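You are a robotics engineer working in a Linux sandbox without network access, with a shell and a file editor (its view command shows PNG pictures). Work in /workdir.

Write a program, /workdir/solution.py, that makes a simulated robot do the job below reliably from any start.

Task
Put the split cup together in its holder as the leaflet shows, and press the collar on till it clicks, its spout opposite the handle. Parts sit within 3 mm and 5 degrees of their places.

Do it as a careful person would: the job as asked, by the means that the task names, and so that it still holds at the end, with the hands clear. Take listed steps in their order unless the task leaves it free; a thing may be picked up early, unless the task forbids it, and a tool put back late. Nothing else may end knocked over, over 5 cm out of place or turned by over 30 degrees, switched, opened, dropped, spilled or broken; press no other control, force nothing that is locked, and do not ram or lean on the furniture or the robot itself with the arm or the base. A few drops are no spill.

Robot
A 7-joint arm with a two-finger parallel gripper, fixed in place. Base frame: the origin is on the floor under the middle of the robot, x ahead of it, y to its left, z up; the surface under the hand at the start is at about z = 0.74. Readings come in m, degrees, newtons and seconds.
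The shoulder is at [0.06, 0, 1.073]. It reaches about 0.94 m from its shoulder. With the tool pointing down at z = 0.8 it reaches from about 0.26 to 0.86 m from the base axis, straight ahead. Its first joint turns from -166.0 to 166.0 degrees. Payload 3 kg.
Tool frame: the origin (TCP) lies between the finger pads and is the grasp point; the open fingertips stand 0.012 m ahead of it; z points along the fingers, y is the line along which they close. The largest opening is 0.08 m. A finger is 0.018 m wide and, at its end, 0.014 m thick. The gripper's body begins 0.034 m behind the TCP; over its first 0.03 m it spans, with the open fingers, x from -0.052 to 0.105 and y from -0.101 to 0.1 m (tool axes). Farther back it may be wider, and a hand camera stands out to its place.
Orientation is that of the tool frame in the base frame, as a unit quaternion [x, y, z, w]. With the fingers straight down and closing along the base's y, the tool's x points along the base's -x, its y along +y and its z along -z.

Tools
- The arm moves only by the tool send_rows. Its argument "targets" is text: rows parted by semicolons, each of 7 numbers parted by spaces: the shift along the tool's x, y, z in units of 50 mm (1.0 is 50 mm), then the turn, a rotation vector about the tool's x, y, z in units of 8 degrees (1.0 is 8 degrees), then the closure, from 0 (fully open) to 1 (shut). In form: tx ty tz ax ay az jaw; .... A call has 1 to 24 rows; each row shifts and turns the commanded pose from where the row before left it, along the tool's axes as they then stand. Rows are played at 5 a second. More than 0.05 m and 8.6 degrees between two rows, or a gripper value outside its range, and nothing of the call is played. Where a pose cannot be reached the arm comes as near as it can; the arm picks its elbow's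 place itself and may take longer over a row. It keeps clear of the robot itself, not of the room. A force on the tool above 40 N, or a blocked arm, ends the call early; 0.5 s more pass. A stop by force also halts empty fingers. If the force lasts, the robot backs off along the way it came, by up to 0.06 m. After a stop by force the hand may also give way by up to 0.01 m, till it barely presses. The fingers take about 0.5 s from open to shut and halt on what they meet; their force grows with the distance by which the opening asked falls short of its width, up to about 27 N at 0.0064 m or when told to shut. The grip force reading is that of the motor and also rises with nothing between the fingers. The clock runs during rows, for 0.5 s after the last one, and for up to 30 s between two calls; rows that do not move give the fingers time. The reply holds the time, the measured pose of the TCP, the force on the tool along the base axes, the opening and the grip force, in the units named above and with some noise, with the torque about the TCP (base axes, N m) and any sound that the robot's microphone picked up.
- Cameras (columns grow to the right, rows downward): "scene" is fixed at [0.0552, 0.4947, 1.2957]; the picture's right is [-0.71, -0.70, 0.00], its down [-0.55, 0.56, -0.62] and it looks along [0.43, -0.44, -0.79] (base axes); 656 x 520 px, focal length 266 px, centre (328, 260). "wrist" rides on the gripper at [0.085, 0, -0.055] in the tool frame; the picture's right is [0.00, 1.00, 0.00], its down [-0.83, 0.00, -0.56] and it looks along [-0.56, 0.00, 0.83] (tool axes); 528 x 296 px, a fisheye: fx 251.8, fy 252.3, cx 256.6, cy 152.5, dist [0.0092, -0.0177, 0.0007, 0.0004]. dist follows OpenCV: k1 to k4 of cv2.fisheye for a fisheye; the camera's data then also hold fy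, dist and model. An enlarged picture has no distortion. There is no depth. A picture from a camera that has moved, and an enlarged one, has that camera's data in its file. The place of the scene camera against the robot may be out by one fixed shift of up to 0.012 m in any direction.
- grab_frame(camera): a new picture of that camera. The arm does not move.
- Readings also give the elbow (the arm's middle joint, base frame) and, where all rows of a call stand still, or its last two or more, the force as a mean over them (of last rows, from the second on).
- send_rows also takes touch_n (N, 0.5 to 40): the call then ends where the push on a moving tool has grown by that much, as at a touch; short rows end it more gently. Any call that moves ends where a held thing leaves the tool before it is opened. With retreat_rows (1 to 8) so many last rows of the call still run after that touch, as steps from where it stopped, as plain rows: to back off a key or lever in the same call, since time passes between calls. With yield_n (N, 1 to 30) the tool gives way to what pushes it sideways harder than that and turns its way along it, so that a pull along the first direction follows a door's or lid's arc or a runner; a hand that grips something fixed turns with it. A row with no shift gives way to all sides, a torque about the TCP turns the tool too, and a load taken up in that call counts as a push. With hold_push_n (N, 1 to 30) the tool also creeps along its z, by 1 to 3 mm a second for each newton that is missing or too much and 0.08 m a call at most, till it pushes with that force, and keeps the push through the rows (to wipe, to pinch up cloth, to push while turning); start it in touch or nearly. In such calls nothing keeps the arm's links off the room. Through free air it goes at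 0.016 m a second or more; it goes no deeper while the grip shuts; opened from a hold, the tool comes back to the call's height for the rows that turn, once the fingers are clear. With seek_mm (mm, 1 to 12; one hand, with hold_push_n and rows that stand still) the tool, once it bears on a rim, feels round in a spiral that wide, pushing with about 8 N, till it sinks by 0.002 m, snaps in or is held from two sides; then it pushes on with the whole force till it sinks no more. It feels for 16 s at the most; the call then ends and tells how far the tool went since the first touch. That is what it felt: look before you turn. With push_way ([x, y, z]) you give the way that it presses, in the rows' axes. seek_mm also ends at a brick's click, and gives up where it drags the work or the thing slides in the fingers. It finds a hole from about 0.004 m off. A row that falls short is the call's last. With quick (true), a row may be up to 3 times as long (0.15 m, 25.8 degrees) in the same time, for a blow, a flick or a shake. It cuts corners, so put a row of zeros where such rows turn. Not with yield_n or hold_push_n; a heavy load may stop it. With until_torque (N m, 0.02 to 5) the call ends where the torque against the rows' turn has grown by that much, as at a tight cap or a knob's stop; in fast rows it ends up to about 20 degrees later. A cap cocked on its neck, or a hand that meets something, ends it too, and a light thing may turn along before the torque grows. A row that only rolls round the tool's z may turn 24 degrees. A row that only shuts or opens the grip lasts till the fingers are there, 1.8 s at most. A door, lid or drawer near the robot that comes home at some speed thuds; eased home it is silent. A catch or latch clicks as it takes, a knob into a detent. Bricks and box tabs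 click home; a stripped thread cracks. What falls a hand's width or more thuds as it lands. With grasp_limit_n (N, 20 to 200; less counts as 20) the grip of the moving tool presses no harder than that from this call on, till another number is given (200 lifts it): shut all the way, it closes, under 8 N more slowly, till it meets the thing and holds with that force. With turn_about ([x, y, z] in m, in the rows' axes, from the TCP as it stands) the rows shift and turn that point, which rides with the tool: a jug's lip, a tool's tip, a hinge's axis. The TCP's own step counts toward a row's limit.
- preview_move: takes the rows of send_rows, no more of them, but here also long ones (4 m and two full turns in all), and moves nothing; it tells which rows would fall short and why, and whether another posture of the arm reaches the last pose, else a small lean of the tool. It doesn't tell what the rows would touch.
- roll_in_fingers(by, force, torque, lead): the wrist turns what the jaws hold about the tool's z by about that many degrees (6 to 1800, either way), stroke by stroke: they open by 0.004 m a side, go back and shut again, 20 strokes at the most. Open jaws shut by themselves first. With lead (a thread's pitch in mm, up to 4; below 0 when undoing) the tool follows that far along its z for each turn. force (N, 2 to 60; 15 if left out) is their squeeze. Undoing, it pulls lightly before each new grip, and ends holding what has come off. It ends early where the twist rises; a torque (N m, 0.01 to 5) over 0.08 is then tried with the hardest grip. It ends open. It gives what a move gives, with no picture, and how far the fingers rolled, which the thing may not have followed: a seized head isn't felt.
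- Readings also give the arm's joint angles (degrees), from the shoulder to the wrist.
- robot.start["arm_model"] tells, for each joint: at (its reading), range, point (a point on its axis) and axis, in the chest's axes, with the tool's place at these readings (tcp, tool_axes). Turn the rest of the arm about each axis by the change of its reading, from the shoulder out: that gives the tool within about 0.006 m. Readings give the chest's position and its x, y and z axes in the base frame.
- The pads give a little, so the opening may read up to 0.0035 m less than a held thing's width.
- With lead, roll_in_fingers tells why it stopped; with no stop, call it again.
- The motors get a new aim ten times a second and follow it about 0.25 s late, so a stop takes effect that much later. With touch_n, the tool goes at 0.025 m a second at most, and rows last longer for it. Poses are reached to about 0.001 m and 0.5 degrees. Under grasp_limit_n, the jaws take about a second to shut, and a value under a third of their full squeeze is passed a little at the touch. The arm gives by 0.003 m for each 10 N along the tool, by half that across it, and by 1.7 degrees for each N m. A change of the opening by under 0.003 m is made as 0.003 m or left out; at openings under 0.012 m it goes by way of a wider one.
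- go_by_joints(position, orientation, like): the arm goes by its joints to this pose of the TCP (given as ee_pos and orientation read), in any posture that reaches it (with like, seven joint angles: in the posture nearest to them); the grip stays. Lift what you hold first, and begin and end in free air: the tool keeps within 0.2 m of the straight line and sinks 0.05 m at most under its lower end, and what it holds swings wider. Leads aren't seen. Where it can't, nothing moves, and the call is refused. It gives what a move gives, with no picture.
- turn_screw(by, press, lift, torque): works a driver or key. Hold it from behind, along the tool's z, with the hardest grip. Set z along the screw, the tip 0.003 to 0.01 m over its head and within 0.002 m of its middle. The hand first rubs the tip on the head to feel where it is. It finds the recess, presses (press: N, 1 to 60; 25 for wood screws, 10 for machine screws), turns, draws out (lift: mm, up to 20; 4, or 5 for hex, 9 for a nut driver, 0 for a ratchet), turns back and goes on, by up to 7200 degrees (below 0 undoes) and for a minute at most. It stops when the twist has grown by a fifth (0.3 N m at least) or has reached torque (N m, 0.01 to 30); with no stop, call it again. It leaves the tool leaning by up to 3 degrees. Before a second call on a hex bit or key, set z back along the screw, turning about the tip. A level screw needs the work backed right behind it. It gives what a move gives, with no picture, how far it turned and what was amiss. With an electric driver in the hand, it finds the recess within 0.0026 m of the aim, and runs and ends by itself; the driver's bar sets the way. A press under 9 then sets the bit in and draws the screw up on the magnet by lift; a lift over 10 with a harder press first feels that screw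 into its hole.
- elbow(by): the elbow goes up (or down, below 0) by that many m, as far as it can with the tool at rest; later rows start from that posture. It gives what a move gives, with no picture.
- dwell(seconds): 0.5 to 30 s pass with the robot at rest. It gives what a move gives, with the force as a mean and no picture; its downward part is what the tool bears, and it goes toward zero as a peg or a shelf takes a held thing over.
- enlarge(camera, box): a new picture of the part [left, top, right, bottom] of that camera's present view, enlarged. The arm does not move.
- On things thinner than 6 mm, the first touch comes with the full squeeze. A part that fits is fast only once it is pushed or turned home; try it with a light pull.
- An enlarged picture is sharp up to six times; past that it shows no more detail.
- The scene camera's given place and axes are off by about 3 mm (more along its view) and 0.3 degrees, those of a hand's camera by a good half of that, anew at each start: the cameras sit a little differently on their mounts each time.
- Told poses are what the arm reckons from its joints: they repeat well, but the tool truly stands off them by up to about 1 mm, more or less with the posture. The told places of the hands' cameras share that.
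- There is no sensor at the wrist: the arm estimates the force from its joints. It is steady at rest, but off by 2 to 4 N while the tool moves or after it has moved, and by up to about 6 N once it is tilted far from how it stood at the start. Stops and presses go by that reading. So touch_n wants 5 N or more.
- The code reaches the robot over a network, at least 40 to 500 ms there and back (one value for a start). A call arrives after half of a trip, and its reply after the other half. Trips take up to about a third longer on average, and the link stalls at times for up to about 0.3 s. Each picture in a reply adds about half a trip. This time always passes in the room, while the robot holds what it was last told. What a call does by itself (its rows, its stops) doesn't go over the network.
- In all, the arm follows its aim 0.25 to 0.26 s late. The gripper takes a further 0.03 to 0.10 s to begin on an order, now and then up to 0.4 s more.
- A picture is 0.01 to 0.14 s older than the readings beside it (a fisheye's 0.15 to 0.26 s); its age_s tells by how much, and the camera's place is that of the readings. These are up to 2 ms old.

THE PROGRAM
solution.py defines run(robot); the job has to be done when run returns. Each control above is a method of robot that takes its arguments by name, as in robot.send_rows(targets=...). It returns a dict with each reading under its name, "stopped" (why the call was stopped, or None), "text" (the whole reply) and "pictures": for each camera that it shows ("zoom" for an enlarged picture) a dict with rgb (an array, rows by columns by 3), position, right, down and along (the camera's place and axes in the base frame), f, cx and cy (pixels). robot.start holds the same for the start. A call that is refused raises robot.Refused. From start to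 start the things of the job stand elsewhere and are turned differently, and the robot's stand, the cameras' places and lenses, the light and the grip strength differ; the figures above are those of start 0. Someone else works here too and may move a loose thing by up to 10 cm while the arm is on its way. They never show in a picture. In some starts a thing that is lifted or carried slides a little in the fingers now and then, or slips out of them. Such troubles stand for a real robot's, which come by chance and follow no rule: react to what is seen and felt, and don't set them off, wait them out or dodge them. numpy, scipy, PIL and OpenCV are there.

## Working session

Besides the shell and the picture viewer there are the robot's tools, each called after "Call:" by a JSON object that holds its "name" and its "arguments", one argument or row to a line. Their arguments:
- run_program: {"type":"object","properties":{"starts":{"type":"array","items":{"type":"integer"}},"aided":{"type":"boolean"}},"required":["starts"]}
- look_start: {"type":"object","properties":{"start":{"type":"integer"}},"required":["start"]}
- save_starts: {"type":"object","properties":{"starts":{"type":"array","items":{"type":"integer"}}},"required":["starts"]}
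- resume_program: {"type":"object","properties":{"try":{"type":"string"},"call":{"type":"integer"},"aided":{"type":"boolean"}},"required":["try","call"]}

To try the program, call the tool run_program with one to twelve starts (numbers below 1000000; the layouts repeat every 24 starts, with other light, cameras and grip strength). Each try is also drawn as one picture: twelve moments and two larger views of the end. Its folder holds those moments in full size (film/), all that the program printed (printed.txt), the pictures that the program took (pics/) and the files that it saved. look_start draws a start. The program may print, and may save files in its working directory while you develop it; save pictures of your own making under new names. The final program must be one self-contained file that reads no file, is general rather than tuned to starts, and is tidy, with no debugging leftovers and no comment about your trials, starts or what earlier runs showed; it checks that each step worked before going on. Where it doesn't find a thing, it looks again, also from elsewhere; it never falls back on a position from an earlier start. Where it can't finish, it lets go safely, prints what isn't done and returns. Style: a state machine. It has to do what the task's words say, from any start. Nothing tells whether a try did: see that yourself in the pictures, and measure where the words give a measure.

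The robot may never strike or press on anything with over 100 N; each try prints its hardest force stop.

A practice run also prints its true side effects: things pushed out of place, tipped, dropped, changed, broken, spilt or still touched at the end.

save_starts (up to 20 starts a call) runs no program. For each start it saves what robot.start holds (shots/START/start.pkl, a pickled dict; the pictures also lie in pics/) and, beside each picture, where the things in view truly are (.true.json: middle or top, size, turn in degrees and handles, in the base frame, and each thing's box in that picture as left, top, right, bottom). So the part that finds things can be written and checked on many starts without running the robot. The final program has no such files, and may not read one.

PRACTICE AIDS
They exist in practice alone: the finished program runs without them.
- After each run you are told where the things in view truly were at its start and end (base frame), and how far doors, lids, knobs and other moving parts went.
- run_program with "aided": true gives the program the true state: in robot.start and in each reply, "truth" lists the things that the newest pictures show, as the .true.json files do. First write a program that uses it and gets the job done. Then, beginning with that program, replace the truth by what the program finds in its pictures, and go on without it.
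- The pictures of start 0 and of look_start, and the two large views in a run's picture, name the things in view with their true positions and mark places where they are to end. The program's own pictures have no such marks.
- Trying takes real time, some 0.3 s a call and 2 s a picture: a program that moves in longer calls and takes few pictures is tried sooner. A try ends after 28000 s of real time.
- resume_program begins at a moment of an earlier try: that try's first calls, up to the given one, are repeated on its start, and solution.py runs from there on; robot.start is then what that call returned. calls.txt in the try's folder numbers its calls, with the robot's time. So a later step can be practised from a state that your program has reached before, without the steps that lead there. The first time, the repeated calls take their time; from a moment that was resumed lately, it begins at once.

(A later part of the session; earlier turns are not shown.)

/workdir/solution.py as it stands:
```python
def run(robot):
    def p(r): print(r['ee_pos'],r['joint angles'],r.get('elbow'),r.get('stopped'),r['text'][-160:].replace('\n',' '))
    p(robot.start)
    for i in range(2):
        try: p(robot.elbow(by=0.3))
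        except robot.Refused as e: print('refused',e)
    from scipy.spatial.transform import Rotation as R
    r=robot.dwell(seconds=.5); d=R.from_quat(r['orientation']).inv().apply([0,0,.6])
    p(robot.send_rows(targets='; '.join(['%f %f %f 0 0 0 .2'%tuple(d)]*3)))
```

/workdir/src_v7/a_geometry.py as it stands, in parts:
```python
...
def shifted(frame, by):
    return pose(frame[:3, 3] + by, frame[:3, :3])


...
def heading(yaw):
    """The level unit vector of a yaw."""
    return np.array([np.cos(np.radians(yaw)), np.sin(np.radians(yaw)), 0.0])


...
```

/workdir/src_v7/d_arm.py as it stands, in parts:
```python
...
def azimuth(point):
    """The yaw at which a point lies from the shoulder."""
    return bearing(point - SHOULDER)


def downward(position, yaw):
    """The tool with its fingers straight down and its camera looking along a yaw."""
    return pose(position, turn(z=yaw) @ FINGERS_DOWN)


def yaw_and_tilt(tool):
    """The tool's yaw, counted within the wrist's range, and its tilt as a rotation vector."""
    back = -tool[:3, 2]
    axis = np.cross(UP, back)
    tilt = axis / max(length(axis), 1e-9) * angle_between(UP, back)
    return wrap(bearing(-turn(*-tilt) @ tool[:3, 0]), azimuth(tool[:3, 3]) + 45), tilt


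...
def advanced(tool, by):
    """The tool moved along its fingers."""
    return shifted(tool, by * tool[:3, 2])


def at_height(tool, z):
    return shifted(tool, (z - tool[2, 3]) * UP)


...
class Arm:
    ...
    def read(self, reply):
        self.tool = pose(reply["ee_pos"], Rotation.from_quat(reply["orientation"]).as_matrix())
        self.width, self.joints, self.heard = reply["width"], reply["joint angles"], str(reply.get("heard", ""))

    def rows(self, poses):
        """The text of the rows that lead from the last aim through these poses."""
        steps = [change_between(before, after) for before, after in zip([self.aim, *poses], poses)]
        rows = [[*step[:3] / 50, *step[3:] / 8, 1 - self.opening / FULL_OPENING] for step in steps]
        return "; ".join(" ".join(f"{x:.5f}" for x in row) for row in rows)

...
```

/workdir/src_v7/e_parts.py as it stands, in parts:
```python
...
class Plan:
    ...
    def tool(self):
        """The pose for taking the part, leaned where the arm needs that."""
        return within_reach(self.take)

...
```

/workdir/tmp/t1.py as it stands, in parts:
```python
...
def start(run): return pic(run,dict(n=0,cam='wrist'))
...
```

```bash
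cd /workdir && dev/build.sh final && cat src/a_geometry.py && cat tmp/s21.py && cat dev/drop.py && cat dev/tail.py && cat dev/resume.sh
```

```text
1660 solution.py
"""Put the split cup together: five dividers, the handle, and the collar pressed on till it clicks.

Parts are found by fitting their outlines to pictures of the wrist camera. A state machine (Job)
takes each part through finding, grasping, checking the hold, fitting and checking the result.
Lengths are in metres and angles in degrees; part drawings are written in millimetres.
"""
import copy
import itertools
from collections import Counter
from contextlib import suppress
from dataclasses import dataclass, replace

import cv2
import numpy as np
from scipy.ndimage import map_coordinates
from scipy.spatial.transform import Rotation

MM = 0.001
UP = np.array([0.0, 0.0, 1.0])


# ---------------------------------------------------------------- poses (4 x 4 matrices)

def pose(position=(0, 0, 0), rotation=np.eye(3)):
    matrix = np.eye(4)
    matrix[:3, :3], matrix[:3, 3] = rotation, position
    return matrix


def turn(x=0.0, y=0.0, z=0.0):
    """The rotation matrix of a rotation vector."""
    return Rotation.from_rotvec([x, y, z], degrees=True).as_matrix()


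def rotation_vector(rotation):
    return Rotation.from_matrix(rotation).as_rotvec(degrees=True)


def inverse(frame):
    return np.linalg.inv(frame)


def place(frame, points):
    """Points given in a frame, in the frame's parent."""
    return np.asarray(points) @ frame[:3, :3].T + frame[:3, 3]


def shifted(frame, by):
    return pose(frame[:3, 3] + by, frame[:3, :3])


def spun(frame, yaw):
    """A frame turned about its own z."""
    return frame @ pose(rotation=turn(z=yaw))


def turned_about(frame, rotation, pivot):
    return pose(pivot + rotation @ (frame[:3, 3] - pivot), rotation @ frame[:3, :3])


def moved(frame, change):
    """A frame shifted (mm) and turned along and about its own axes."""
    return frame @ pose(change[:3] * MM, turn(*change[3:]))


def change_between(before, after):
    """The shift (mm) and turn that take one frame to another, along and about the first one's axes."""
    step = inverse(before) @ after
    return np.r_[step[:3, 3] / MM, rotation_vector(step[:3, :3])]


def heading(yaw):
    """The level unit vector of a yaw."""
    return np.array([np.cos(np.radians(yaw)), np.sin(np.radians(yaw)), 0.0])


def bearing(vector):
    """The yaw of a vector."""
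    return float(np.degrees(np.arctan2(vector[1], vector[0])))


def wrap(angle, middle=0.0, period=360.0):
    return (angle - middle + period / 2) % period - period / 2 + middle


def length(vector):
    return float(np.linalg.norm(vector))


def angle_between(a, b):
    return float(np.degrees(np.arctan2(length(np.cross(a, b)), np.dot(a, b))))


# ---------------------------------------------------------------- shapes (lists of convex solids)

def box(xs, ys, zs, bevel=0.0):
    """The corners of a box, its edges cut back by a bevel."""
    corners = np.array(list(itertools.product(xs, ys, zs)), float)
    if bevel:
        inward = np.sign(corners.mean(0) - corners) * bevel
        corners = np.vstack([corners + inward * keep for keep in 1 - np.eye(3)])
    return corners * MM


def ring(radii, zs, first=0.0, last=360.0, step=7.5):
    """A ring, or an arc of one, as a row of wedges."""
    angles = np.radians(np.linspace(first, last, round((last - first) / step) + 1))
    return [np.array([(r * np.cos(a), r * np.sin(a), z) for a in pair for r in radii for z in zs]) * MM
            for pair in zip(angles, angles[1:])]


def both_sides(solid):
    return [solid, solid * (1, -1, 1)]


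def prism(outline, zs):
    return np.array([(x, y, z) for x, y in outline for z in zs]) * MM


def divider_shape(size):
    """A plate whose two lower corners are cut off."""
    half = size / 2
    return [np.vstack([box((-half, half), (-1.5, 1.5), (3, 58)), box((3 - half, half - 3), (-1.5, 1.5), (0,))])]


# A part's frame lies in the middle of its foot; x runs the way that the cup's x does when it is fitted.
HANDLE_SHAPE = [box((-23, -19.5), (-8, 8), (0, 32), 0.45), box((-20.5, -10.5), (-3.9, 3.9), (2, 32), 0.4),
                box((-12, 22.5), (-6.8, 6.8), (21.3, 32), 1.15), box((13, 22.5), (-6.8, 6.8), (0.3, 30), 1.15)]
COLLAR_SHAPE = (ring((53.75, 56.75), (0, 23.7), -157.5, 157.5) + ring((53.75, 56.75), (0, 11.5), 157.5, 202.5)
                + ring((46, 55), (7.9, 11.5)) + [box((55, 64), (-11.4, 11.4), (0, 11.5), 0.5)]
                + both_sides(prism([(-50.3, 21.2), (-51.7, 23.6), (-71, 8.2), (-72.4, 10.6)], (8, 23.7)))
                + [prism([(-50.3, 21.2), (-50.3, -21.2), (-71.9, 9), (-71.9, -9)], (9, 11.5))])

# The cup's frame lies in the middle of its rim, x toward the handle's slot.
CUP_BODY = [np.vstack(ring((53,), (-50, 0)))]
CUP_RIM = [np.vstack(pair) for pair in zip(ring((50, 52.2), (0,), step=5), ring((53.15,), (-1,), step=5))]
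SLOT_BLOCK = [box((52, 61), (-11.5, 11.5), (-44.5, -8.5))]
SLOT_FACES = (both_sides(box((53.5, 61), (8.55, 11.5), (-8.5,))) + both_sides(box((58.25, 61), (4.55, 8.55), (-8.5,)))
              + both_sides(box((61,), (4.55, 11.5), (-44.5, -8.5))) + [box((61,), (-11.5, 11.5), (-44.5, -41.5))])


def finger_shape(opening):
    """Both fingers, in the tool's frame."""
    gap = opening / 2 / MM
    link = np.array([(x, gap + y, z) for x in (-10, 10) for y, z in ((8, -8), (15, -8), (17, -34), (32, -34))])
    return both_sides(box((-9, 9), (gap, gap + 14), (-9, 10))) + both_sides(link * MM)
import sys; sys.path.insert(0,'tmp')
from s1 import *
run,es,sp,part=next(cases('076_start33'))
V=[view2(S,run,e) for e in es]; cup=es[0]['cup']; sp=cup[:3,3]-.01*S.UP
anyhow=S.replace(part.rest,shape=part.shape,spread=(8,8,8,15,15,15))
T=S.tumbled_poses(V,part.shape,part.colour,sp)
R=sorted((S.refined(V,part.colour,anyhow,g) for g in T[::2]),key=lambda s:-s.score)
for s in R[:4]: print(desc(s))
print('----')
rng=np.random.default_rng(0); G=[]
for i in range(600):
    f=cup@S.pose((rng.uniform(-.02,.02),rng.uniform(.015,.035),rng.uniform(-.01,.02)),S.turn(z=rng.uniform(-20,20))@S.turn(x=rng.uniform(-25,25))@S.turn(y=rng.uniform(0,180)))@S.pose(-S.middle_of(part.shape))
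    G.append((sum(S.agreement(v,part.shape,part.colour,f) for v in V),f))
G.sort(key=lambda g:-g[0])
R2=sorted((S.refined(V,part.colour,anyhow,g[1]) for g in G[:12]),key=lambda s:-s.score)
for s in R2[:4]: print(desc(s),[round(S.agreement(v,part.shape,part.colour,s.pose),2) for v in V])
ims=[overlay(S,v,part.shape,s.pose,part.colour,1,False) for s in (R[0],R2[0]) for v in V]
ims+=[np.uint8(np.dstack([v.likeness(part.colour)*255]*3)) for v in V]
mont(ims,3,480)
# practice harness: lets one part go in mid-carry. DROP=(names, stop afterwards)
_rows=Arm.rows; _D={}
def _rows2(self,poses):
    t=_rows(self,poses); j=_ST['job']
    if 'rng' not in _D:
        _D['rng']=g=np.random.default_rng(int(abs(self.first_tool[:3,3]).sum()*1e4)); _D['k']=DROP[0][g.integers(len(DROP[0]))]; _D['f']=g.uniform(*DROP[2])
    if _ST['state'].startswith('align') and len(j.done)==_D['k'] and 'done' not in _D and len(poses)>3:
        R=[r.split() for r in t.split('; ')]; k=int(_D['f']*len(R)); _D['done']=1
        for r in R[k:]: r[6]='%.3f'%(1-(j.plan.grip.width+.004)/.08)
        t='; '.join(' '.join(r) for r in R); print('   OFF DROP',j.part.name,k,len(R))
    return t
Arm.rows=_rows2
if DROP[1]:
    _find=Job.find
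    def _find2(self):
        if 'done' not in _D: return _find(self)
        _ST['state']='dropped'
        for b,l in [(0,.17),(0,-.17),(0,0)]: self.overlook(self.cup[:3,3],b,l); self.arm.look()
        self.arm.look([box((-220,220),(-170,170),(-68,))],pose(self.cup[:3,3],turn(z=azimuth(self.cup[:3,3])+90)))
    Job.find=_find2


# ======== dev logging (not part of the final program)
import io as _io, contextlib as _cl, pickle as _pk, traceback as _tb
_LOG=[]; _ST=dict(state='',job=None,t=0,truth=None,n=0)
np.set_printoptions(precision=2,suppress=True,linewidth=200)
def _r(x,k=2): return np.round(np.asarray(x,float),k).tolist()
class _Robot:
    def __init__(s,r): s.r=r; s.start=r.start; s.Refused=r.Refused
    def __getattr__(s,name):
        def call(**k):
            try: rep=getattr(s.r,name)(**k)
            except s.Refused as e: print('   REFUSED',name,e); raise
            _ST['n']+=1; _ST['t']=rep.get('time',_ST['t']); _ST['rep']=rep if 'ee_pos' in rep else _ST.get('rep')
            if rep.get('heard'): print('   HEARD',rep['heard'],rep.get('contact_force'))
            if rep.get('stopped') and 'as much as was asked' not in rep['stopped']: print('   STOP',rep['stopped'],rep['ee_pos'],rep['contact_force'])
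            if name in('grab_frame','enlarge'):
                j=_ST['job']; a=j.arm; _ST['truth']=rep.get('truth')
                _LOG.append(dict(n=_ST['n'],cam=k['camera'] if name=='grab_frame' else 'zoom',tag=_ST['state'],p=a.tool[:3,3].copy(),R=a.tool[:3,:3].copy(),width=a.width,truth=rep.get('truth'),time=_ST['t'],mount=a.mount.copy(),white=a.white.copy(),cup=j.cup,hold=j.hold))
            return rep
        return call
def _wrap_state(name):
    f=getattr(Job,name)
    def g(self):
        _ST['state']=name+' '+(self.part.name if self.todo else ''); q=self.arm.joints; print('%s #%d t%.0f'%(_ST['state'],_ST['n'],_ST['t']),*(['Q',q] if abs(q[2])>45 else []))
        r=f(self)
        if name in('gauge','inspect') and self.cup is not None: print('   cup',_r(self.cup[:2,3]*1000,1),_r(bearing(self.cup[:3,0])),'mount',_r((self.arm.mount-CAMERA_MOUNT)*1000,1))
        if name=='size_up' and self.plan: print('   plan',_r(self.plan.grip.pose[:3,3]*1000,0),'w',self.plan.grip.width,'tilt',_r(angle_between(-UP,self.plan.tool[:3,2]),0),'goal',_r(self.plan.goal[:3,3]*1000,0))
        if name in('find','approach','search') and self.sighting and not (name=='find' and r==self.search): print('   sight',"t%.0f n%.0f"%(angle_between(UP,self.sighting.pose[:3,2]),angle_between(UP,self.sighting.pose[:3,1])),_r(self.sighting.middle*1000,0),_r(bearing(self.sighting.pose[:3,0]),0),_r(self.sighting.score))
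        if name=='approach' and self.plan: print('   grip',_r(self.plan.grip.pose[:3,3]*1000,0),_r(bearing(-self.plan.grip.pose[:3,0]),0),'lean',_r(angle_between(-UP,self.plan.tool[:3,2]),1))
        if name in('pinch','lift','align') and self.hold is not None: print('   hold',_r(change_between(inverse(self.plan.grip.pose),self.hold),1),'w',self.arm.width,'sup',_r(_ST.get('sup',0)),'ov',_r(self.part.overlap(self.hold)*1000,1))
        return r
    g.__name__=name; setattr(Job,name,g)
for _n in 'get_ready survey gauge inspect find approach grasp lift put_back align insert push_home press recover give_up finish pinch back_off size_up drag set_down scoop search salvage stand_up'.split():
    if hasattr(Job,_n): _wrap_state(_n)
_fit=fit
def fit(*a,**k):
    r=_fit(*a,**k)
    if a[2] is not None: _ST.setdefault('sups',[]).append(r[1]); _ST['sup']=max(_ST['sups'])
    return r
_look=Arm.look
def _look2(self,*a,**k):
    _ST['sups']=[]; return _look(self,*a,**k)
Arm.look=_look2
_go=Arm.go
def _go2(self,target,*a,**k):
    r=_go(self,target,*a,**k); j=_ST['job']; d=change_between(within_reach(target),self.tool)
    if _ST['state'].startswith('insert') and j.hold is not None and k.get('touch'):
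        m=place(inverse(j.cup@j.part.seat)@self.tool@j.hold,j.part.mouth)-j.part.mouth-j.part.travel*UP
        print('   mouth',_r(m*1000,1),'touch' if r else '',_r(change_between(j.cup@j.part.seat,self.tool@j.hold)[3:],1))
    elif r: print('   touch',_r(d[:3],1),_ST['rep']['contact_force'])
    elif not k.get('pressing') and length(d[:3])>3: print('   OFF',_r(d,1),_ST['rep']['joint angles'])
    return r
Arm.go=_go2
def run(robot):
    b=_io.StringIO()
    try:
        with _cl.redirect_stdout(b):
            _ST['job']=j=Job(_Robot(robot)); j.run(); print('END t%.0f calls %d'%(_ST['t'],_ST['n']))
    except Exception: b.write(_tb.format_exc())
    finally: open('out.txt','w').write(b.getvalue()); _pk.dump(_LOG,open('log.pkl','wb')); print(*b.getvalue().splitlines()[-2:])
#!/bin/sh
# dev/resume.sh RUN CALL: builds a solution that takes up RUN's knowledge of cup and camera
cd /workdir; dev/build.sh
python3 - "$1" "$2" >> solution.py <<'P'
import sys; sys.path.insert(0,'dev')
from logs import load
e=[e for e in load('runs/'+sys.argv[1]) if e['n']<=int(sys.argv[2])][-1]
print(f"""
def _ready(self):
    self.cup=np.array({e['cup'].tolist()}); self.arm.mount=np.array({e['mount'].tolist()}); self.arm.white=np.array({e['white'].tolist()})
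    for p in self.todo: p.astray=p.name=={e['tag'].split(' ',1)[1]!r}
    return self.inspect
Job.get_ready=_ready""")
P
```

```bash
cd /workdir && cat src/b_view.py src/c_find.py
```

```text
# ---------------------------------------------------------------- pictures

# Colours as (hue, its tolerance, least saturation, most saturation), with the white put right.
PURPLE, RED = (275, 45, 0.22, 2), (12, 12, 0.62, 2)
YELLOW, TEAL = (50, 14, 0.58, 2), (172, 28, 0.18, 2)
BROWN, GREY = (24, 6, 0.35, 0.65), (0, 360, -1, 0.16)
BARE_WOOD = (38, 6.5, 0.2, 0.5)


class View:
    """A picture and its camera, with the colour cast (white) taken out."""

    def __init__(self, picture, white, origin=None):
        self.rgb = cv2.GaussianBlur((picture["rgb"] / white).astype(np.float32), (0, 0), 0.7)
        self.hsv = cv2.cvtColor(self.rgb / 255, cv2.COLOR_RGB2HSV)
        self.size = self.rgb.shape[:2]
        self.hidden = np.zeros(self.size, bool)
        self.origin = np.asarray(picture["position"] if origin is None else origin, float)
        self.axes = np.array([picture["right"], picture["down"], picture["along"]], float)
        self.focal = np.array([picture["f"], picture.get("fy", picture["f"])], float)
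        self.centre = np.array([picture["cx"], picture["cy"]], float) - 0.5
        self.fisheye = picture["dist"] if picture.get("model") == "fisheye" else None
        self.maps = {}

    def likeness(self, colour):
        """How much each pixel has this colour, from 0 to 1."""
        if colour not in self.maps:
            hue, tolerance, least, most = colour
            h, s, v = np.moveaxis(self.hsv, -1, 0)
            margins = [(tolerance - abs(wrap(h - hue))) / 4, (s - least) / 0.08, (most - s) / 0.08, (v - 0.07) / 0.04]
            self.maps[colour] = np.clip(np.min(margins, 0) + 0.5, 0, 1)
        return self.maps[colour]

    def radius(self, angle):
        """How far from the centre, in focal lengths, a ray at this angle to the axis falls."""
        if self.fisheye is None:
            return np.tan(np.minimum(angle, 1.5))
        return angle * np.polyval([*self.fisheye[::-1], 1.0], angle ** 2)

    def project(self, points):
        local = (np.asarray(points) - self.origin) @ self.axes.T
        aside = np.linalg.norm(local[..., :2], axis=-1, keepdims=True) + 1e-12
        angle = np.minimum(np.arctan2(aside, local[..., 2:]), 1.6)
        return self.centre + self.focal * self.radius(angle) * local[..., :2] / aside

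    def on_level(self, pixel, z):
        """The point at height z that a pixel shows, or None if it looks past that level."""
        aside = (np.asarray(pixel, float) - self.centre) / self.focal + 1e-9
        angles = np.linspace(0, 1.45, 600)
        angle = np.interp(length(aside), self.radius(angles), angles)
        ray = np.r_[np.sin(angle) * aside / length(aside), np.cos(angle)] @ self.axes
        return self.origin + ray * (z - self.origin[2]) / ray[2] if ray[2] < -0.2 else None

    def scale(self, point):
        """Pixels to the metre at a point."""
        return self.focal[0] / length(point - self.origin)

    def shows(self, pixels):
        within = ((pixels >= 2) & (pixels <= np.array(self.size[::-1]) - 3)).all(-1)
        return within & (sample(self.hidden.view(np.uint8), pixels) < 0.5)

    def draw(self, solids, frame):
        """The mask that solids cover, and the hull of each as (corner numbers, pixels)."""
        mask, hulls = np.zeros(self.size, np.uint8), []
        pixels = self.project(place(frame, np.vstack(solids))).astype(np.float32)
        for corners in np.split(pixels, np.cumsum([len(solid) for solid in solids])[:-1]):
            order = cv2.convexHull(corners, returnPoints=False)[:, 0]
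            cv2.fillConvexPoly(mask, np.rint(corners[order] * 16).astype(np.int32), 1, shift=4)
            hulls.append((order, corners[order]))
        return mask, hulls

    def without(self, solids, frame):
        """The same view with what these solids cover left out of all measuring."""
        view = copy.copy(self)
        view.hidden = self.hidden | (grown(self.draw(solids, frame)[0], 4) > 0)
        return view

    def share(self, colour, mask):
        """How much of a mask has this colour."""
        return float(self.likeness(colour)[mask > 0].mean()) if mask.any() else 0.0

    def outline(self, solids, frame):
        """Points on the visible outline of solids, in their own frame, and its outward normals."""
        mask, hulls = self.draw(solids, frame)
        ends = np.vstack([np.stack([solid[order], solid[np.roll(order, -1)]], 1)
                          for solid, (order, _) in zip(solids, hulls)])
        runs = np.vstack([np.roll(corners, -1, 0) - corners for _, corners in hulls])
        spans = np.linalg.norm(runs, axis=1) + 1e-9
        counts = np.clip(np.rint(spans / 3), 0, 60).astype(int)
        edge = np.repeat(np.arange(len(counts)), counts)
        share = (np.arange(len(edge)) - np.repeat(np.cumsum(counts) - counts, counts) + 0.5) / counts[edge]
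        points = ends[edge, 0] + share[:, None] * (ends[edge, 1] - ends[edge, 0])
        normals = (runs[:, ::-1] * (1, -1) / spans[:, None])[edge]
        pixels = self.project(place(frame, points))
        keep = self.shows(pixels) & (sample(mask, pixels + 2.2 * normals) < 0.3)
        return points[keep], normals[keep]

    def edges(self, pixels, normals, colour, reach):
        """Where along each normal the thing ends, and how clearly. With no colour: where it gets darker."""
        steps = np.arange(-reach - 3, reach + 4)
        line = pixels[:, None] + steps[:, None] * normals[:, None]
        rgb = sample(self.rgb, line)
        slope = np.linalg.norm(rgb[:, 2:] - rgb[:, :-2], axis=-1)
        if colour is None:
            level = np.log(rgb.sum(-1) + 30)
            drop = (level[:, 2:-4] - level[:, 4:-2]) * 6
        else:
            level = sample(self.likeness(colour), line)
            drop = np.maximum(level[:, :-6], level[:, 1:-5]) - np.minimum(level[:, 5:-1], level[:, 6:])
        peak = (slope[:, 2:-2] >= slope[:, 1:-3]) & (slope[:, 2:-2] >= slope[:, 3:-1])
        clear = np.clip(drop, 0, 1) * peak * slope[:, 2:-2] / (slope[:, 2:-2] + 12) * self.shows(line[:, 3:-3])
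        best = np.argmax(clear * np.exp(-0.5 * (steps[3:-3] / reach) ** 2), 1)
        rows = np.arange(len(best))
        before, at, after = (slope[rows, best + k] for k in (1, 2, 3))
        between = np.clip((after - before) / (2 * np.maximum(2 * at - before - after, 1e-6)), -0.5, 0.5)
        return steps[3:-3][best] + between, clear[rows, best]


def sample(image, pixels):
    """Values of a picture at pixels given as (..., 2), between the pixels' centres too."""
    if image.ndim == 3:
        return np.stack([sample(image[..., channel], pixels) for channel in range(3)], -1)
    return map_coordinates(image, [pixels[..., 1], pixels[..., 0]], np.float32, order=1, mode="nearest")


def grown(mask, by):
    return cv2.dilate(mask, cv2.getStructuringElement(cv2.MORPH_ELLIPSE, (2 * by + 1, 2 * by + 1)))


def white_of(picture):
    """The colour cast of a picture, from its bright and nearly grey pixels."""
    rgb = cv2.blur(picture["rgb"].astype(np.float32), (5, 5)).reshape(-1, 3)
    rgb = rgb[(rgb.min(1) > 80) & (rgb.max(1) < 250)]
    white = np.ones(3)
    for limit in (0.26, 0.18, 0.12):
        even = rgb / white
        pale = rgb[even.min(1) > (1 - limit) * even.max(1)]
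        if len(pale) > 200:
            white = np.median(pale / pale.mean(1, keepdims=True), 0)
    return white


# ---------------------------------------------------------------- fitting shapes to pictures

def fit(views, solids, colour, guess, spread, reach=4.0):
    """Moves a guessed pose till the solids' outline lies on edges of the pictures.

    The spread tells how far the guess may be off along (mm) and about its own axes, the reach how
    far (mm) to look for edges at first. Gives the pose and the share of the outline that was found.
    """
    change, spread, support = np.zeros(6), np.asarray(spread, float), 0.0
    for stage in (1, 1, 0.6, 0.35, 0.2, 0):
        frame, marks = moved(guess, change), []
        for view in views:
            points, normals = view.outline(solids, frame)
            pixels = view.project(place(frame, points))
            span = int(np.clip(reach * MM * stage * view.scale(frame[:3, 3]), 3, 40))
            offsets, clear = view.edges(pixels, normals, colour, span)
            # A long straight edge counts for little more than a short one.
            shares = 1 / ((normals @ normals.T > 0.97).sum(1) + 8)
            marks.append((view, points, normals, (pixels * normals).sum(1) + offsets, clear, shares, 0 * shares + span))
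        targets, clear, shares, spans = (np.concatenate([mark[k] for mark in marks]) for k in (3, 4, 5, 6))
        if len(targets) < 12:
            return guess, 0.0

        def misses(trial):
            return targets - np.concatenate([(view.project(place(moved(guess, trial), points)) * normals).sum(1)
                                             for view, points, normals, *_ in marks])

        miss = misses(change)
        slopes = np.stack([(miss - misses(change + 0.05 * axis)) / 0.05 for axis in np.eye(6)], 1)
        step = np.zeros(6)
        for softness in (1, 0.6, 0.35, 0.35):
            weights = 25 * shares * clear / (1 + ((miss - slopes @ step) / (softness * spans)) ** 2) ** 2
            weighted = slopes.T * weights
            step = np.linalg.solve(weighted @ slopes + np.diag(spread ** -2), weighted @ miss - change / spread ** 2)
        change += step
        support = float(np.average((clear > 0.15) & (abs(miss - slopes @ step) < 1.5), weights=shares))
    return moved(guess, change), support


def best_fit(view, solids, colour, guesses, spread, reach=3.0):
    """The best of the fits that begin at several guesses."""
    return max((fit([view], solids, colour, guess, spread, reach) for guess in guesses), key=lambda trial: trial[1])


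def stencil(view, solids, frame):
    """Weights that add up to 1 over the solids and to -1 over a band around them."""
    mask = view.draw(solids, frame)[0]
    band = grown(mask, int(np.clip(3 * MM * view.scale(frame[:3, 3]), 2, 12))) - mask
    mask, band = mask * ~view.hidden, band * ~view.hidden
    return (mask / max(mask.sum(), 1) - band / max(band.sum(), 1)).astype(np.float32)


def agreement(view, solids, colour, frame):
    """1 where the colour fills the solids' outline and no more, 0 where it has nothing to do with it."""
    return float((stencil(view, solids, frame) * view.likeness(colour)).sum())


# ---------------------------------------------------------------- finding the cup

TABLE_Z = 0.74
RIM_Z = TABLE_Z + 0.068
CUP_FLOOR_Z = TABLE_Z + 0.009
HOLDER_Z = TABLE_Z + 0.018
BLOCK_Z = TABLE_Z + 0.022


def spot_cup(view):
    """The middle of a grey disc of the cup's size in a brown holder, or None."""
    cell = 0.004
    xs, ys = np.meshgrid(np.arange(-0.9, 1.0, cell), np.arange(-0.95, 0.95, cell))
    radii = np.hypot(*np.meshgrid(*[np.arange(-18, 19) * cell] * 2))
    disc, band = radii < 0.050, (radii > 0.057) & (radii < 0.067)

    def mean_over(area, colour, z):
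        pixels = view.project(np.dstack([xs, ys, np.full_like(xs, z)]))
        level = sample(view.likeness(colour), pixels) * view.shows(pixels)
        return cv2.filter2D(level, -1, area / area.sum())

    rim = mean_over(disc, GREY, RIM_Z) - mean_over(band, GREY, RIM_Z)
    score = rim * np.minimum(mean_over(band, BROWN, HOLDER_Z) / 0.3, 1)
    best = np.unravel_index(np.argmax(score), score.shape)
    return np.array([xs[best], ys[best], RIM_Z]) if score[best] > 0.3 else None


def fit_rim(view, cup, reach=4.0, rise=1.0):
    """The cup's pose with its place measured anew, and how much of the rim bears that out."""
    return fit([view], CUP_RIM, None, cup, (reach, reach, rise, 0.1, 0.1, 0.01), reach)


def spot_slot(views, middle):
    """The cup's yaw, roughly: the side on which something grey stands out from its body."""
    clear = [(view, grown(view.draw(CUP_BODY, pose(middle))[0], 3) == 0) for view in views]

    def greyness(yaw):
        masks = [(view, free & (view.draw(SLOT_BLOCK, pose(middle, turn(z=yaw)))[0] > 0)) for view, free in clear]
        return sum((view.likeness(GREY)[mask] - 0.6).sum() for view, mask in masks)

    return max(range(0, 360, 3), key=greyness)


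def fit_slot(view, cup, doubt):
    """The cup's pose with its yaw measured on the handle's slot, and how much of the slot bears that out."""
    guesses = [spun(cup, yaw) for yaw in range(-doubt, doubt + 1)]
    turned, support = best_fit(view, SLOT_FACES, None, guesses, (0.1, 0.05, 0.1, 0.01, 0.01, 2), 1.0)
    return pose(cup[:3, 3], turn(z=bearing(turned[:3, 0]))), support


# ---------------------------------------------------------------- finding loose parts

@dataclass(eq=False)
class Rest:
    """A way for a part to stand or lie: what shows of it, how it is turned, and the height it rests on."""
    shape: list
    rotation: np.ndarray
    level: float
    yaws: range = range(0, 360, 10)
    spread: tuple = (5, 5, 0.6, 0.3, 0.3, 8)

    def at(self, spot, yaw):
        """The part's pose when the middle of what shows of it lies over a spot."""
        rotation = turn(z=yaw) @ self.rotation
        corners = np.vstack(self.shape) @ rotation.T
        middle = rotation @ middle_of(self.shape)
        return pose([spot[0] - middle[0], spot[1] - middle[1], self.level - corners[:, 2].min()], rotation)


@dataclass
class Sighting:
    """A pose in which a part was seen, and how well the pictures bear it out, from 0 to 1."""
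    rest: Rest
    pose: np.ndarray
    score: float

    @property
    def middle(self):
        return place(self.pose, middle_of(self.rest.shape))

    @property
    def upright(self):
        """The pose without the lean that a slot allows: fingers that lean would wedge the part in it."""
        return turned_about(self.pose, turn(z=bearing(self.pose[:3, 0])) @ self.pose[:3, :3].T, self.middle)


def middle_of(solids):
    corners = np.vstack(solids)
    return (corners.min(0) + corners.max(0)) / 2


def patches(view, colour, least_area, least_wood=0.0):
    """The middles (pixels) of the patches of a colour that aren't printed on white paper, with some table around."""
    coloured = np.uint8((view.likeness(colour) > 0.5) & ~view.hidden)
    count, labels, stats, middles = cv2.connectedComponentsWithStats(coloured)
    for label in range(1, count):
        spot = view.on_level(middles[label], TABLE_Z + 0.02)
        if spot is None or stats[label, cv2.CC_STAT_AREA] < least_area * view.scale(spot) ** 2:
            continue
        mask = np.uint8(labels == label)
        near, far = ((grown(mask, by) > grown(mask, 3)) & ~view.hidden for by in (6, 20))
        if view.share(GREY, near) < 0.6 and view.share(BARE_WOOD, far) >= least_wood:
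            yield middles[label]


def match(view, colour, rest, pixel):
    """Poses near a pixel in which a part fits the colour there, the best first."""
    height = place(rest.at((0, 0), 0), middle_of(rest.shape))[2]
    spot = view.on_level(pixel, height)
    if spot is None:
        return []
    slack = int(0.035 * view.scale(spot))
    level = np.pad(view.likeness(colour), slack)
    found = []
    for yaw in rest.yaws:
        weights = stencil(view, rest.shape, rest.at(spot, yaw))
        left, top, wide, high = cv2.boundingRect(np.uint8(weights != 0))
        if not wide:
            continue
        scores = cv2.matchTemplate(level[top:top + high + 2 * slack, left:left + wide + 2 * slack],
                                   weights[top:top + high, left:left + wide], cv2.TM_CCORR)
        _, score, _, where = cv2.minMaxLoc(scores)
        there = view.on_level(pixel + np.array(where) - slack, height)
        if there is not None:
            found.append(Sighting(rest, rest.at(there, yaw), score))
    return sorted(found, key=lambda sighting: -sighting.score)


def tumbled_poses(views, solids, colour, spot):
    """Poses near a spot, however turned, in which solids cover much of their colour and little else; the best first."""
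    random = np.random.default_rng(int(views[0].rgb.sum()))
    middle = middle_of(solids)
    owners = [solids[number] for number in np.linspace(0, len(solids) - 1, 60).round().astype(int)]
    points = np.array([random.dirichlet(np.full(len(solid), 1.5 / len(solid))) @ solid for solid in owners]) - middle
    levels = [cv2.GaussianBlur(view.likeness(colour) * ~view.hidden, (0, 0), MM * view.scale(spot)) for view in views]

    def merit(guesses):
        clouds = guesses[:, None, :3] + points @ Rotation.from_rotvec(guesses[:, 3:]).as_matrix().transpose(0, 2, 1)
        fills, areas = [], []
        for view, level in zip(views, levels):
            pixels = view.project(clouds)
            scatter = pixels - pixels.mean(1, keepdims=True)
            fills.append(sample(level, pixels) * (clouds[..., 2] > TABLE_Z - 3 * MM))
            areas.append(np.sqrt(abs(np.linalg.det(scatter.transpose(0, 2, 1) @ scatter))))
        return (np.mean(fills, 0) ** 2).mean(1) * np.mean(np.mean(fills, 2) * areas, 0) ** 0.5

    guesses = np.c_[spot + random.normal(0, 0.02, (2500, 3)), Rotation.random(2500, random).as_rotvec()]
    scores = merit(guesses)
    for stride in np.geomspace(1, 0.1, 240):
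        trials = guesses + stride * random.normal(0, np.repeat([0.008, 0.25], 3), guesses.shape)
        trial_scores = merit(trials)
        better = trial_scores > scores
        guesses[better], scores[better] = trials[better], trial_scores[better]
        keep = np.argsort(-scores)[:max(int(0.97 * len(scores)), 40)]
        guesses, scores = guesses[keep], scores[keep]
    return [pose(guess[:3], turn(*np.degrees(guess[3:]))) @ pose(-middle) for guess in guesses]


def refined(views, colour, rest, guess):
    """A sighting fitted to pictures, scored by its colour and its outline alike."""
    frame, support = fit(views, rest.shape, colour, guess, rest.spread)
    filling = np.mean([agreement(view, rest.shape, colour, frame) for view in views])
    return Sighting(rest, frame, (support + filling) / 2)
```

```bash
cd /workdir && cat tmp/ed.py && grep -n "" runs/076_start38/out.txt | sed -n 130,230p | cut -c1-220
```

```text
def ed(path,*pairs):
    p='/workdir/'+path; s=open(p).read()
    for a,b in zip(pairs[::2],pairs[1::2]):
        assert s.count(a)==1,(path,s.count(a),a[:70]); s=s.replace(a,b)
    open(p,'w').write(s)
def between(path,a,b,new):
    p='/workdir/'+path; s=open(p).read(); assert s.count(a)==1,(path,s.count(a),a); i=s.index(a); j=s.index(b,i+1) if b else len(s)
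    open(p,'w').write(s[:i]+new+s[j:])
130:inspect short divider #214 t375
131:   cup [525.2, 375.9] -43.54 mount [0.7, 0.4, -2.9]
132:find handle #217 t377
133:   sight t0 n90 [340.0, 304.0, 756.0] -22.0 0.79
134:approach handle #219 t381
135:   sight t0 n90 [341.0, 303.0, 756.0] -21.0 0.95
136:   grip [1.0, 0.0, 20.0] 180.0 lean 0.0
137:grasp handle #221 t386
138:pinch handle #223 t393
139:   hold [-1.5, -0.0, 0.1, -0.0, 0.1, 0.0] w 0.0133 sup 0.87 ov 24.1
140:lift handle #225 t394
141:   STOP stopped in row 4: the held thing left the tool; the commanded pose is now the measured one [0.3429, 0.3029, 0.8628] [-0.7, 0.7, 0.4]
142:recover handle #227 t398
143:inspect handle #228 t399
144:   cup [525.4, 375.5] -43.54 mount [0.7, 0.4, -2.9]
145:find handle #230 t401
146:search handle #230 t401
147:   sight t91 n2 [383.0, 386.0, 748.0] 9.0 0.87
148:size_up handle #238 t417
149:   plan [-17.0, 9.0, 16.0] w 0.032 tilt 2.0 goal [448.0, 207.0, 748.0]
150:salvage handle #239 t417
151:   touch [-0.2, 1.0, -21.2] [0.0, 0.9, 1.6]
152:back_off handle #243 t437
153:find handle #246 t440
154:search handle #246 t440
155:   sight t91 n2 [383.0, 386.0, 748.0] 9.0 0.88
156:size_up handle #255 t455
157:   plan [0.0, 6.0, 16.0] w 0.0455 tilt 44.0 goal [450.0, 207.0, 763.0]
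158:drag handle #256 t455
159:   touch [-1.1, -0.1, -22.3] [-0.5, -0.8, 0.9]
160:   OFF [0.2, -1.5, 2.8, 0.3, 0.5, 0.1] [21.8, 7.0, 25.7, 149.2, -7.2, 24.7, 54.1]
161:search handle #261 t478
162:   sight t89 n2 [369.0, 339.0, 748.0] 49.0 0.9
163:size_up handle #270 t493
164:   plan [0.0, 9.0, 22.0] w 0.0455 tilt 2.0 goal [478.0, 214.0, 748.0]
165:salvage handle #271 t493
166:   touch [-0.4, -0.1, -1.2] [-0.5, 1.9, 0.9]
167:set_down handle #277 t513
168:   touch [-0.6, 0.1, -1.5] [-0.9, 0.7, 1.5]
169:search handle #284 t528
170:   sight t90 n1 [465.0, 207.0, 748.0] -59.0 0.94
171:size_up handle #293 t545
172:   plan [0.0, 8.0, 25.0] w 0.0455 tilt 23.0 goal [461.0, 207.0, 742.0]
173:salvage handle #294 t545
174:   touch [-0.2, 0.1, -3.9] [0.1, -0.4, 2.4]
175:set_down handle #300 t568
176:   OFF [-15.4, 0.2, 10.8, -0.1, -0.1, 0.1] [143.1, 90.4, -58.8, 150.4, 141.6, 22.9, -208.4]
177:search handle #308 t586 Q [143.1, 90.4, -58.8, 150.4, 141.6, 22.9, -208.4]
178:recover handle #309 t586 Q [143.1, 90.4, -58.8, 150.4, 141.7, 22.8, -208.4]
179:recover handle #310 t587 Q [143.1, 90.4, -58.8, 150.4, 141.7, 22.8, -208.4]
180:recover handle #311 t588 Q [143.1, 90.4, -58.8, 150.4, 141.7, 22.8, -208.4]
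181:recover handle #312 t589 Q [143.1, 90.4, -58.8, 150.4, 141.7, 22.8, -208.4]
182:recover handle #313 t590 Q [143.1, 90.4, -58.8, 150.4, 141.7, 22.8, -208.4]
183:recover handle #314 t591 Q [143.1, 90.4, -58.8, 150.4, 141.7, 22.8, -208.4]
184:recover handle #315 t591 Q [143.1, 90.4, -58.8, 150.4, 141.7, 22.8, -208.4]
185:recover handle #316 t592 Q [143.1, 90.4, -58.8, 150.4, 141.7, 22.8, -208.4]
186:recover handle #317 t593 Q [143.1, 90.4, -58.8, 150.4, 141.7, 22.8, -208.4]
187:recover handle #318 t594 Q [143.1, 90.4, -58.8, 150.4, 141.7, 22.8, -208.4]
188:recover handle #319 t595 Q [143.1, 90.4, -58.8, 150.4, 141.7, 22.8, -208.4]
189:recover handle #320 t596 Q [143.1, 90.4, -58.8, 150.4, 141.7, 22.8, -208.4]
190:recover handle #321 t596 Q [143.1, 90.4, -58.8, 150.4, 141.7, 22.8, -208.4]
191:recover handle #322 t597 Q [143.1, 90.4, -58.8, 150.4, 141.7, 22.8, -208.4]
192:recover handle #323 t598 Q [143.1, 90.4, -58.8, 150.4, 141.7, 22.8, -208.4]
193:give_up handle #324 t599 Q [143.1, 90.4, -58.8, 150.4, 141.7, 22.8, -208.4]
194:Not done: handle, collar
195:END t600 calls 325
```

```bash
cd /workdir && sed -n 290,315p runs/076_start38/calls.txt | cut -c1-260; cat runs/077*/printed.txt | cut -c1-300 | head -30
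```

```text
290 540.1 s send_rows
291 540.2 s enlarge
292 544.6 s send_rows
293 544.8 s enlarge
294 550.9 s preview_move
295 555.3 s send_rows
296 560.8 s send_rows
297 563.8 s send_rows
298 564.8 s send_rows
299 566.0 s send_rows
300 568.0 s send_rows
301 569.5 s send_rows
302 574.9 s send_rows
303 576.3 s send_rows
304 579.5 s send_rows
305 582.1 s send_rows
306 583.5 s send_rows
307 584.5 s send_rows
308 585.7 s send_rows
309 586.5 s send_rows
310 587.3 s send_rows
311 588.2 s send_rows
312 589.0 s send_rows
313 589.8 s send_rows
314 590.6 s send_rows
315 591.4 s send_rows
[0.4332, 0.2063, 0.8391] [143.1, 90.4, -58.8, 150.4, 141.7, 22.8, -208.4] [-0.15, 0.2461, 1.0281] None  of: [360.0, 0.0] chest position: [0.0001, -0.0002, 1.0729] chest axes: [[1.0, 0.0, 0.0], [0.0, 1.0, 0.0], [0.0, 0.0, 1.0]] stops so far: 1, the hardest at 40 N
[0.4332, 0.2063, 0.8391] [143.1, 90.4, -58.8, 150.4, 141.7, 22.8, -208.4] [-0.15, 0.2461, 1.0281] None he arm can: row 1 chest position: [0.0001, -0.0002, 1.0729] chest axes: [[1.0, 0.0, 0.0], [0.0, 1.0, 0.0], [0.0, 0.0, 1.0]] stops so far: 1, the hardest at 40 N
[0.4332, 0.2063, 0.8391] [143.1, 90.4, -58.8, 150.4, 141.7, 22.8, -208.4] [-0.15, 0.2461, 1.0281] None he arm can: row 1 chest position: [0.0001, -0.0002, 1.0729] chest axes: [[1.0, 0.0, 0.0], [0.0, 1.0, 0.0], [0.0, 0.0, 1.0]] stops so far: 1, the hardest at 40 N
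[0.4332, 0.2063, 0.8391] [143.1, 90.4, -58.8, 150.4, 141.7, 22.8, -208.4] [-0.15, 0.2461, 1.0281] None  of: [360.0, 0.0] chest position: [0.0001, -0.0002, 1.0729] chest axes: [[1.0, 0.0, 0.0], [0.0, 1.0, 0.0], [0.0, 0.0, 1.0]] stops so far: 1, the hardest at 40 N
```

```bash
cd /workdir && cat src/*.py > solution.py && cat >> solution.py <<'E'

def run(robot):
    import io, contextlib
    s=dict(robot.start)
    if 'wrist' not in s.get('pictures',{}):
        robot.start=dict(s,pictures=robot.grab_frame(camera='wrist')['pictures'])
    a=Arm(robot); a.opening=robot.start['width']
    def show(t): print(t,np.round(a.tool[:3,3],3),np.round(np.hstack(yaw_and_tilt(a.tool))),a.joints)
    show('start')
    o=heading(azimuth(a.tool[:3,3]))
    up=downward(a.tool[:3,3],yaw_and_tilt(a.tool)[0])
    for name,t in [('out',shifted(a.tool,.1*o+.03*UP)),('vertical',shifted(up,.02*UP)),('back',advanced(a.tool,-.05)),('left',shifted(a.tool,.1*heading(azimuth(a.tool[:3,3])+90)+.03*UP)),('right',shifted(a.tool,.1*heading(azimuth(a.tool[:3,3])-90)+.03*UP))]:
        print(name, robot.preview_move(targets=a.rows([t]))['text'][:300])
    t=at_height(up,.95)
    try:
        ahead=azimuth(t[:3,3]); plane=[ahead,-10,0,130,0,60,ahead-yaw_and_tilt(t)[0]]
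        r=robot.go_by_joints(position=t[:3,3].tolist(),orientation=Rotation.from_matrix(t[:3,:3]).as_quat().tolist(),like=plane); a.read(r); print(r['text'][:300]); show('gbj')
    except robot.Refused as e: print('refused',e)
E
```

```text
(no output)
```

Call:
{"name": "resume_program", "arguments": {
  "try": "076_start38",
  "call": 309
}}

```text
start 38: the program ran to its end; ended at 593 s after 7 calls; force stops 0; side effects: none; picture: runs/078_start38/film.png
truly, at the start (base frame, m): short divider middle [0.413, 0.507, 0.775], turned -35.0 degrees; medium divider middle [0.359, 0.428, 0.775], turned -35.0 degrees; long divider middle [0.432, 0.533, 0.775], turned -35.0 degrees; medium divider middle [0.395, 0.481, 0.775], turned -35.0 degrees; short divider middle [0.377, 0.454, 0.775], turned -35.0 degrees; slide-in handle middle [0.341, 0.303, 0.756], turned -21.0 degrees; spout collar middle [0.614, 0.205, 0.752], turned 178.0 degrees; split cup body middle [0.528, 0.373, 0.777], turned -45.0 degrees; slotted block middle [0.395, 0.481, 0.751], turned -35.0 degrees; pouring strainer middle [0.129, 0.546, 0.757], turned -45.0 degrees
truly, at the end (base frame, m): short divider middle [0.502, 0.351, 0.779], turned 136.0 degrees; medium divider middle [0.538, 0.387, 0.779], turned 136.0 degrees; long divider middle [0.526, 0.375, 0.779], turned 136.0 degrees; medium divider middle [0.514, 0.363, 0.779], turned 136.0 degrees; short divider middle [0.549, 0.4, 0.779], turned 136.0 degrees; slide-in handle middle [0.456, 0.208, 0.756], turned 88.0 degrees; spout collar middle [0.614, 0.205, 0.752], turned 178.0 degrees; split cup body middle [0.528, 0.373, 0.777], turned -44.0 degrees; slotted block middle [0.365, 0.43, 0.751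], turned -35.0 degrees
start [0.433 0.206 0.839] [180.  -0. -55.   0.] [143.1, 90.4, -58.8, 150.4, 141.7, 22.8, -208.4]
out every row is in reach
vertical every row is in reach
back would fall short: row 1 (row 1: the arm would meet the robot's body; short by 0.05 m and 0.0 degrees; another posture of the arm reaches the last pose)
left would fall short: row 1 (row 1: the arm would meet the robot's body; short by 0.104 m and 0.0 degrees; another posture of the arm reaches the last pose)
right would fall short: row 1 (row 1: the arm would meet the robot's body; short by 0.104 m and 0.0 degrees; another posture of the arm reaches the last pose)
time: 593.1
ee_pos: [0.4332, 0.2061, 0.9499]
orientation: [1.0, 0.0, 0.002, -0.001]
contact_force: [-0.4, 1.1, 0.0]
torque: [-0.07, -0.1, -0.02]
width: 0.0612
grip_force: 0.1
joint angles: [48.6, -10.3, -20.2, 149.8, -5.5, 39.7, -147.1]
elbow: [0.094, -0.0041, 1.398]
chest position: [0.0001, -0.0002
gbj [0.433 0.206 0.95 ] [180.   0.  -0.   0.] [48.6, -10.3, -20.2, 149.8, -5.5, 39.7, -147.1]
```

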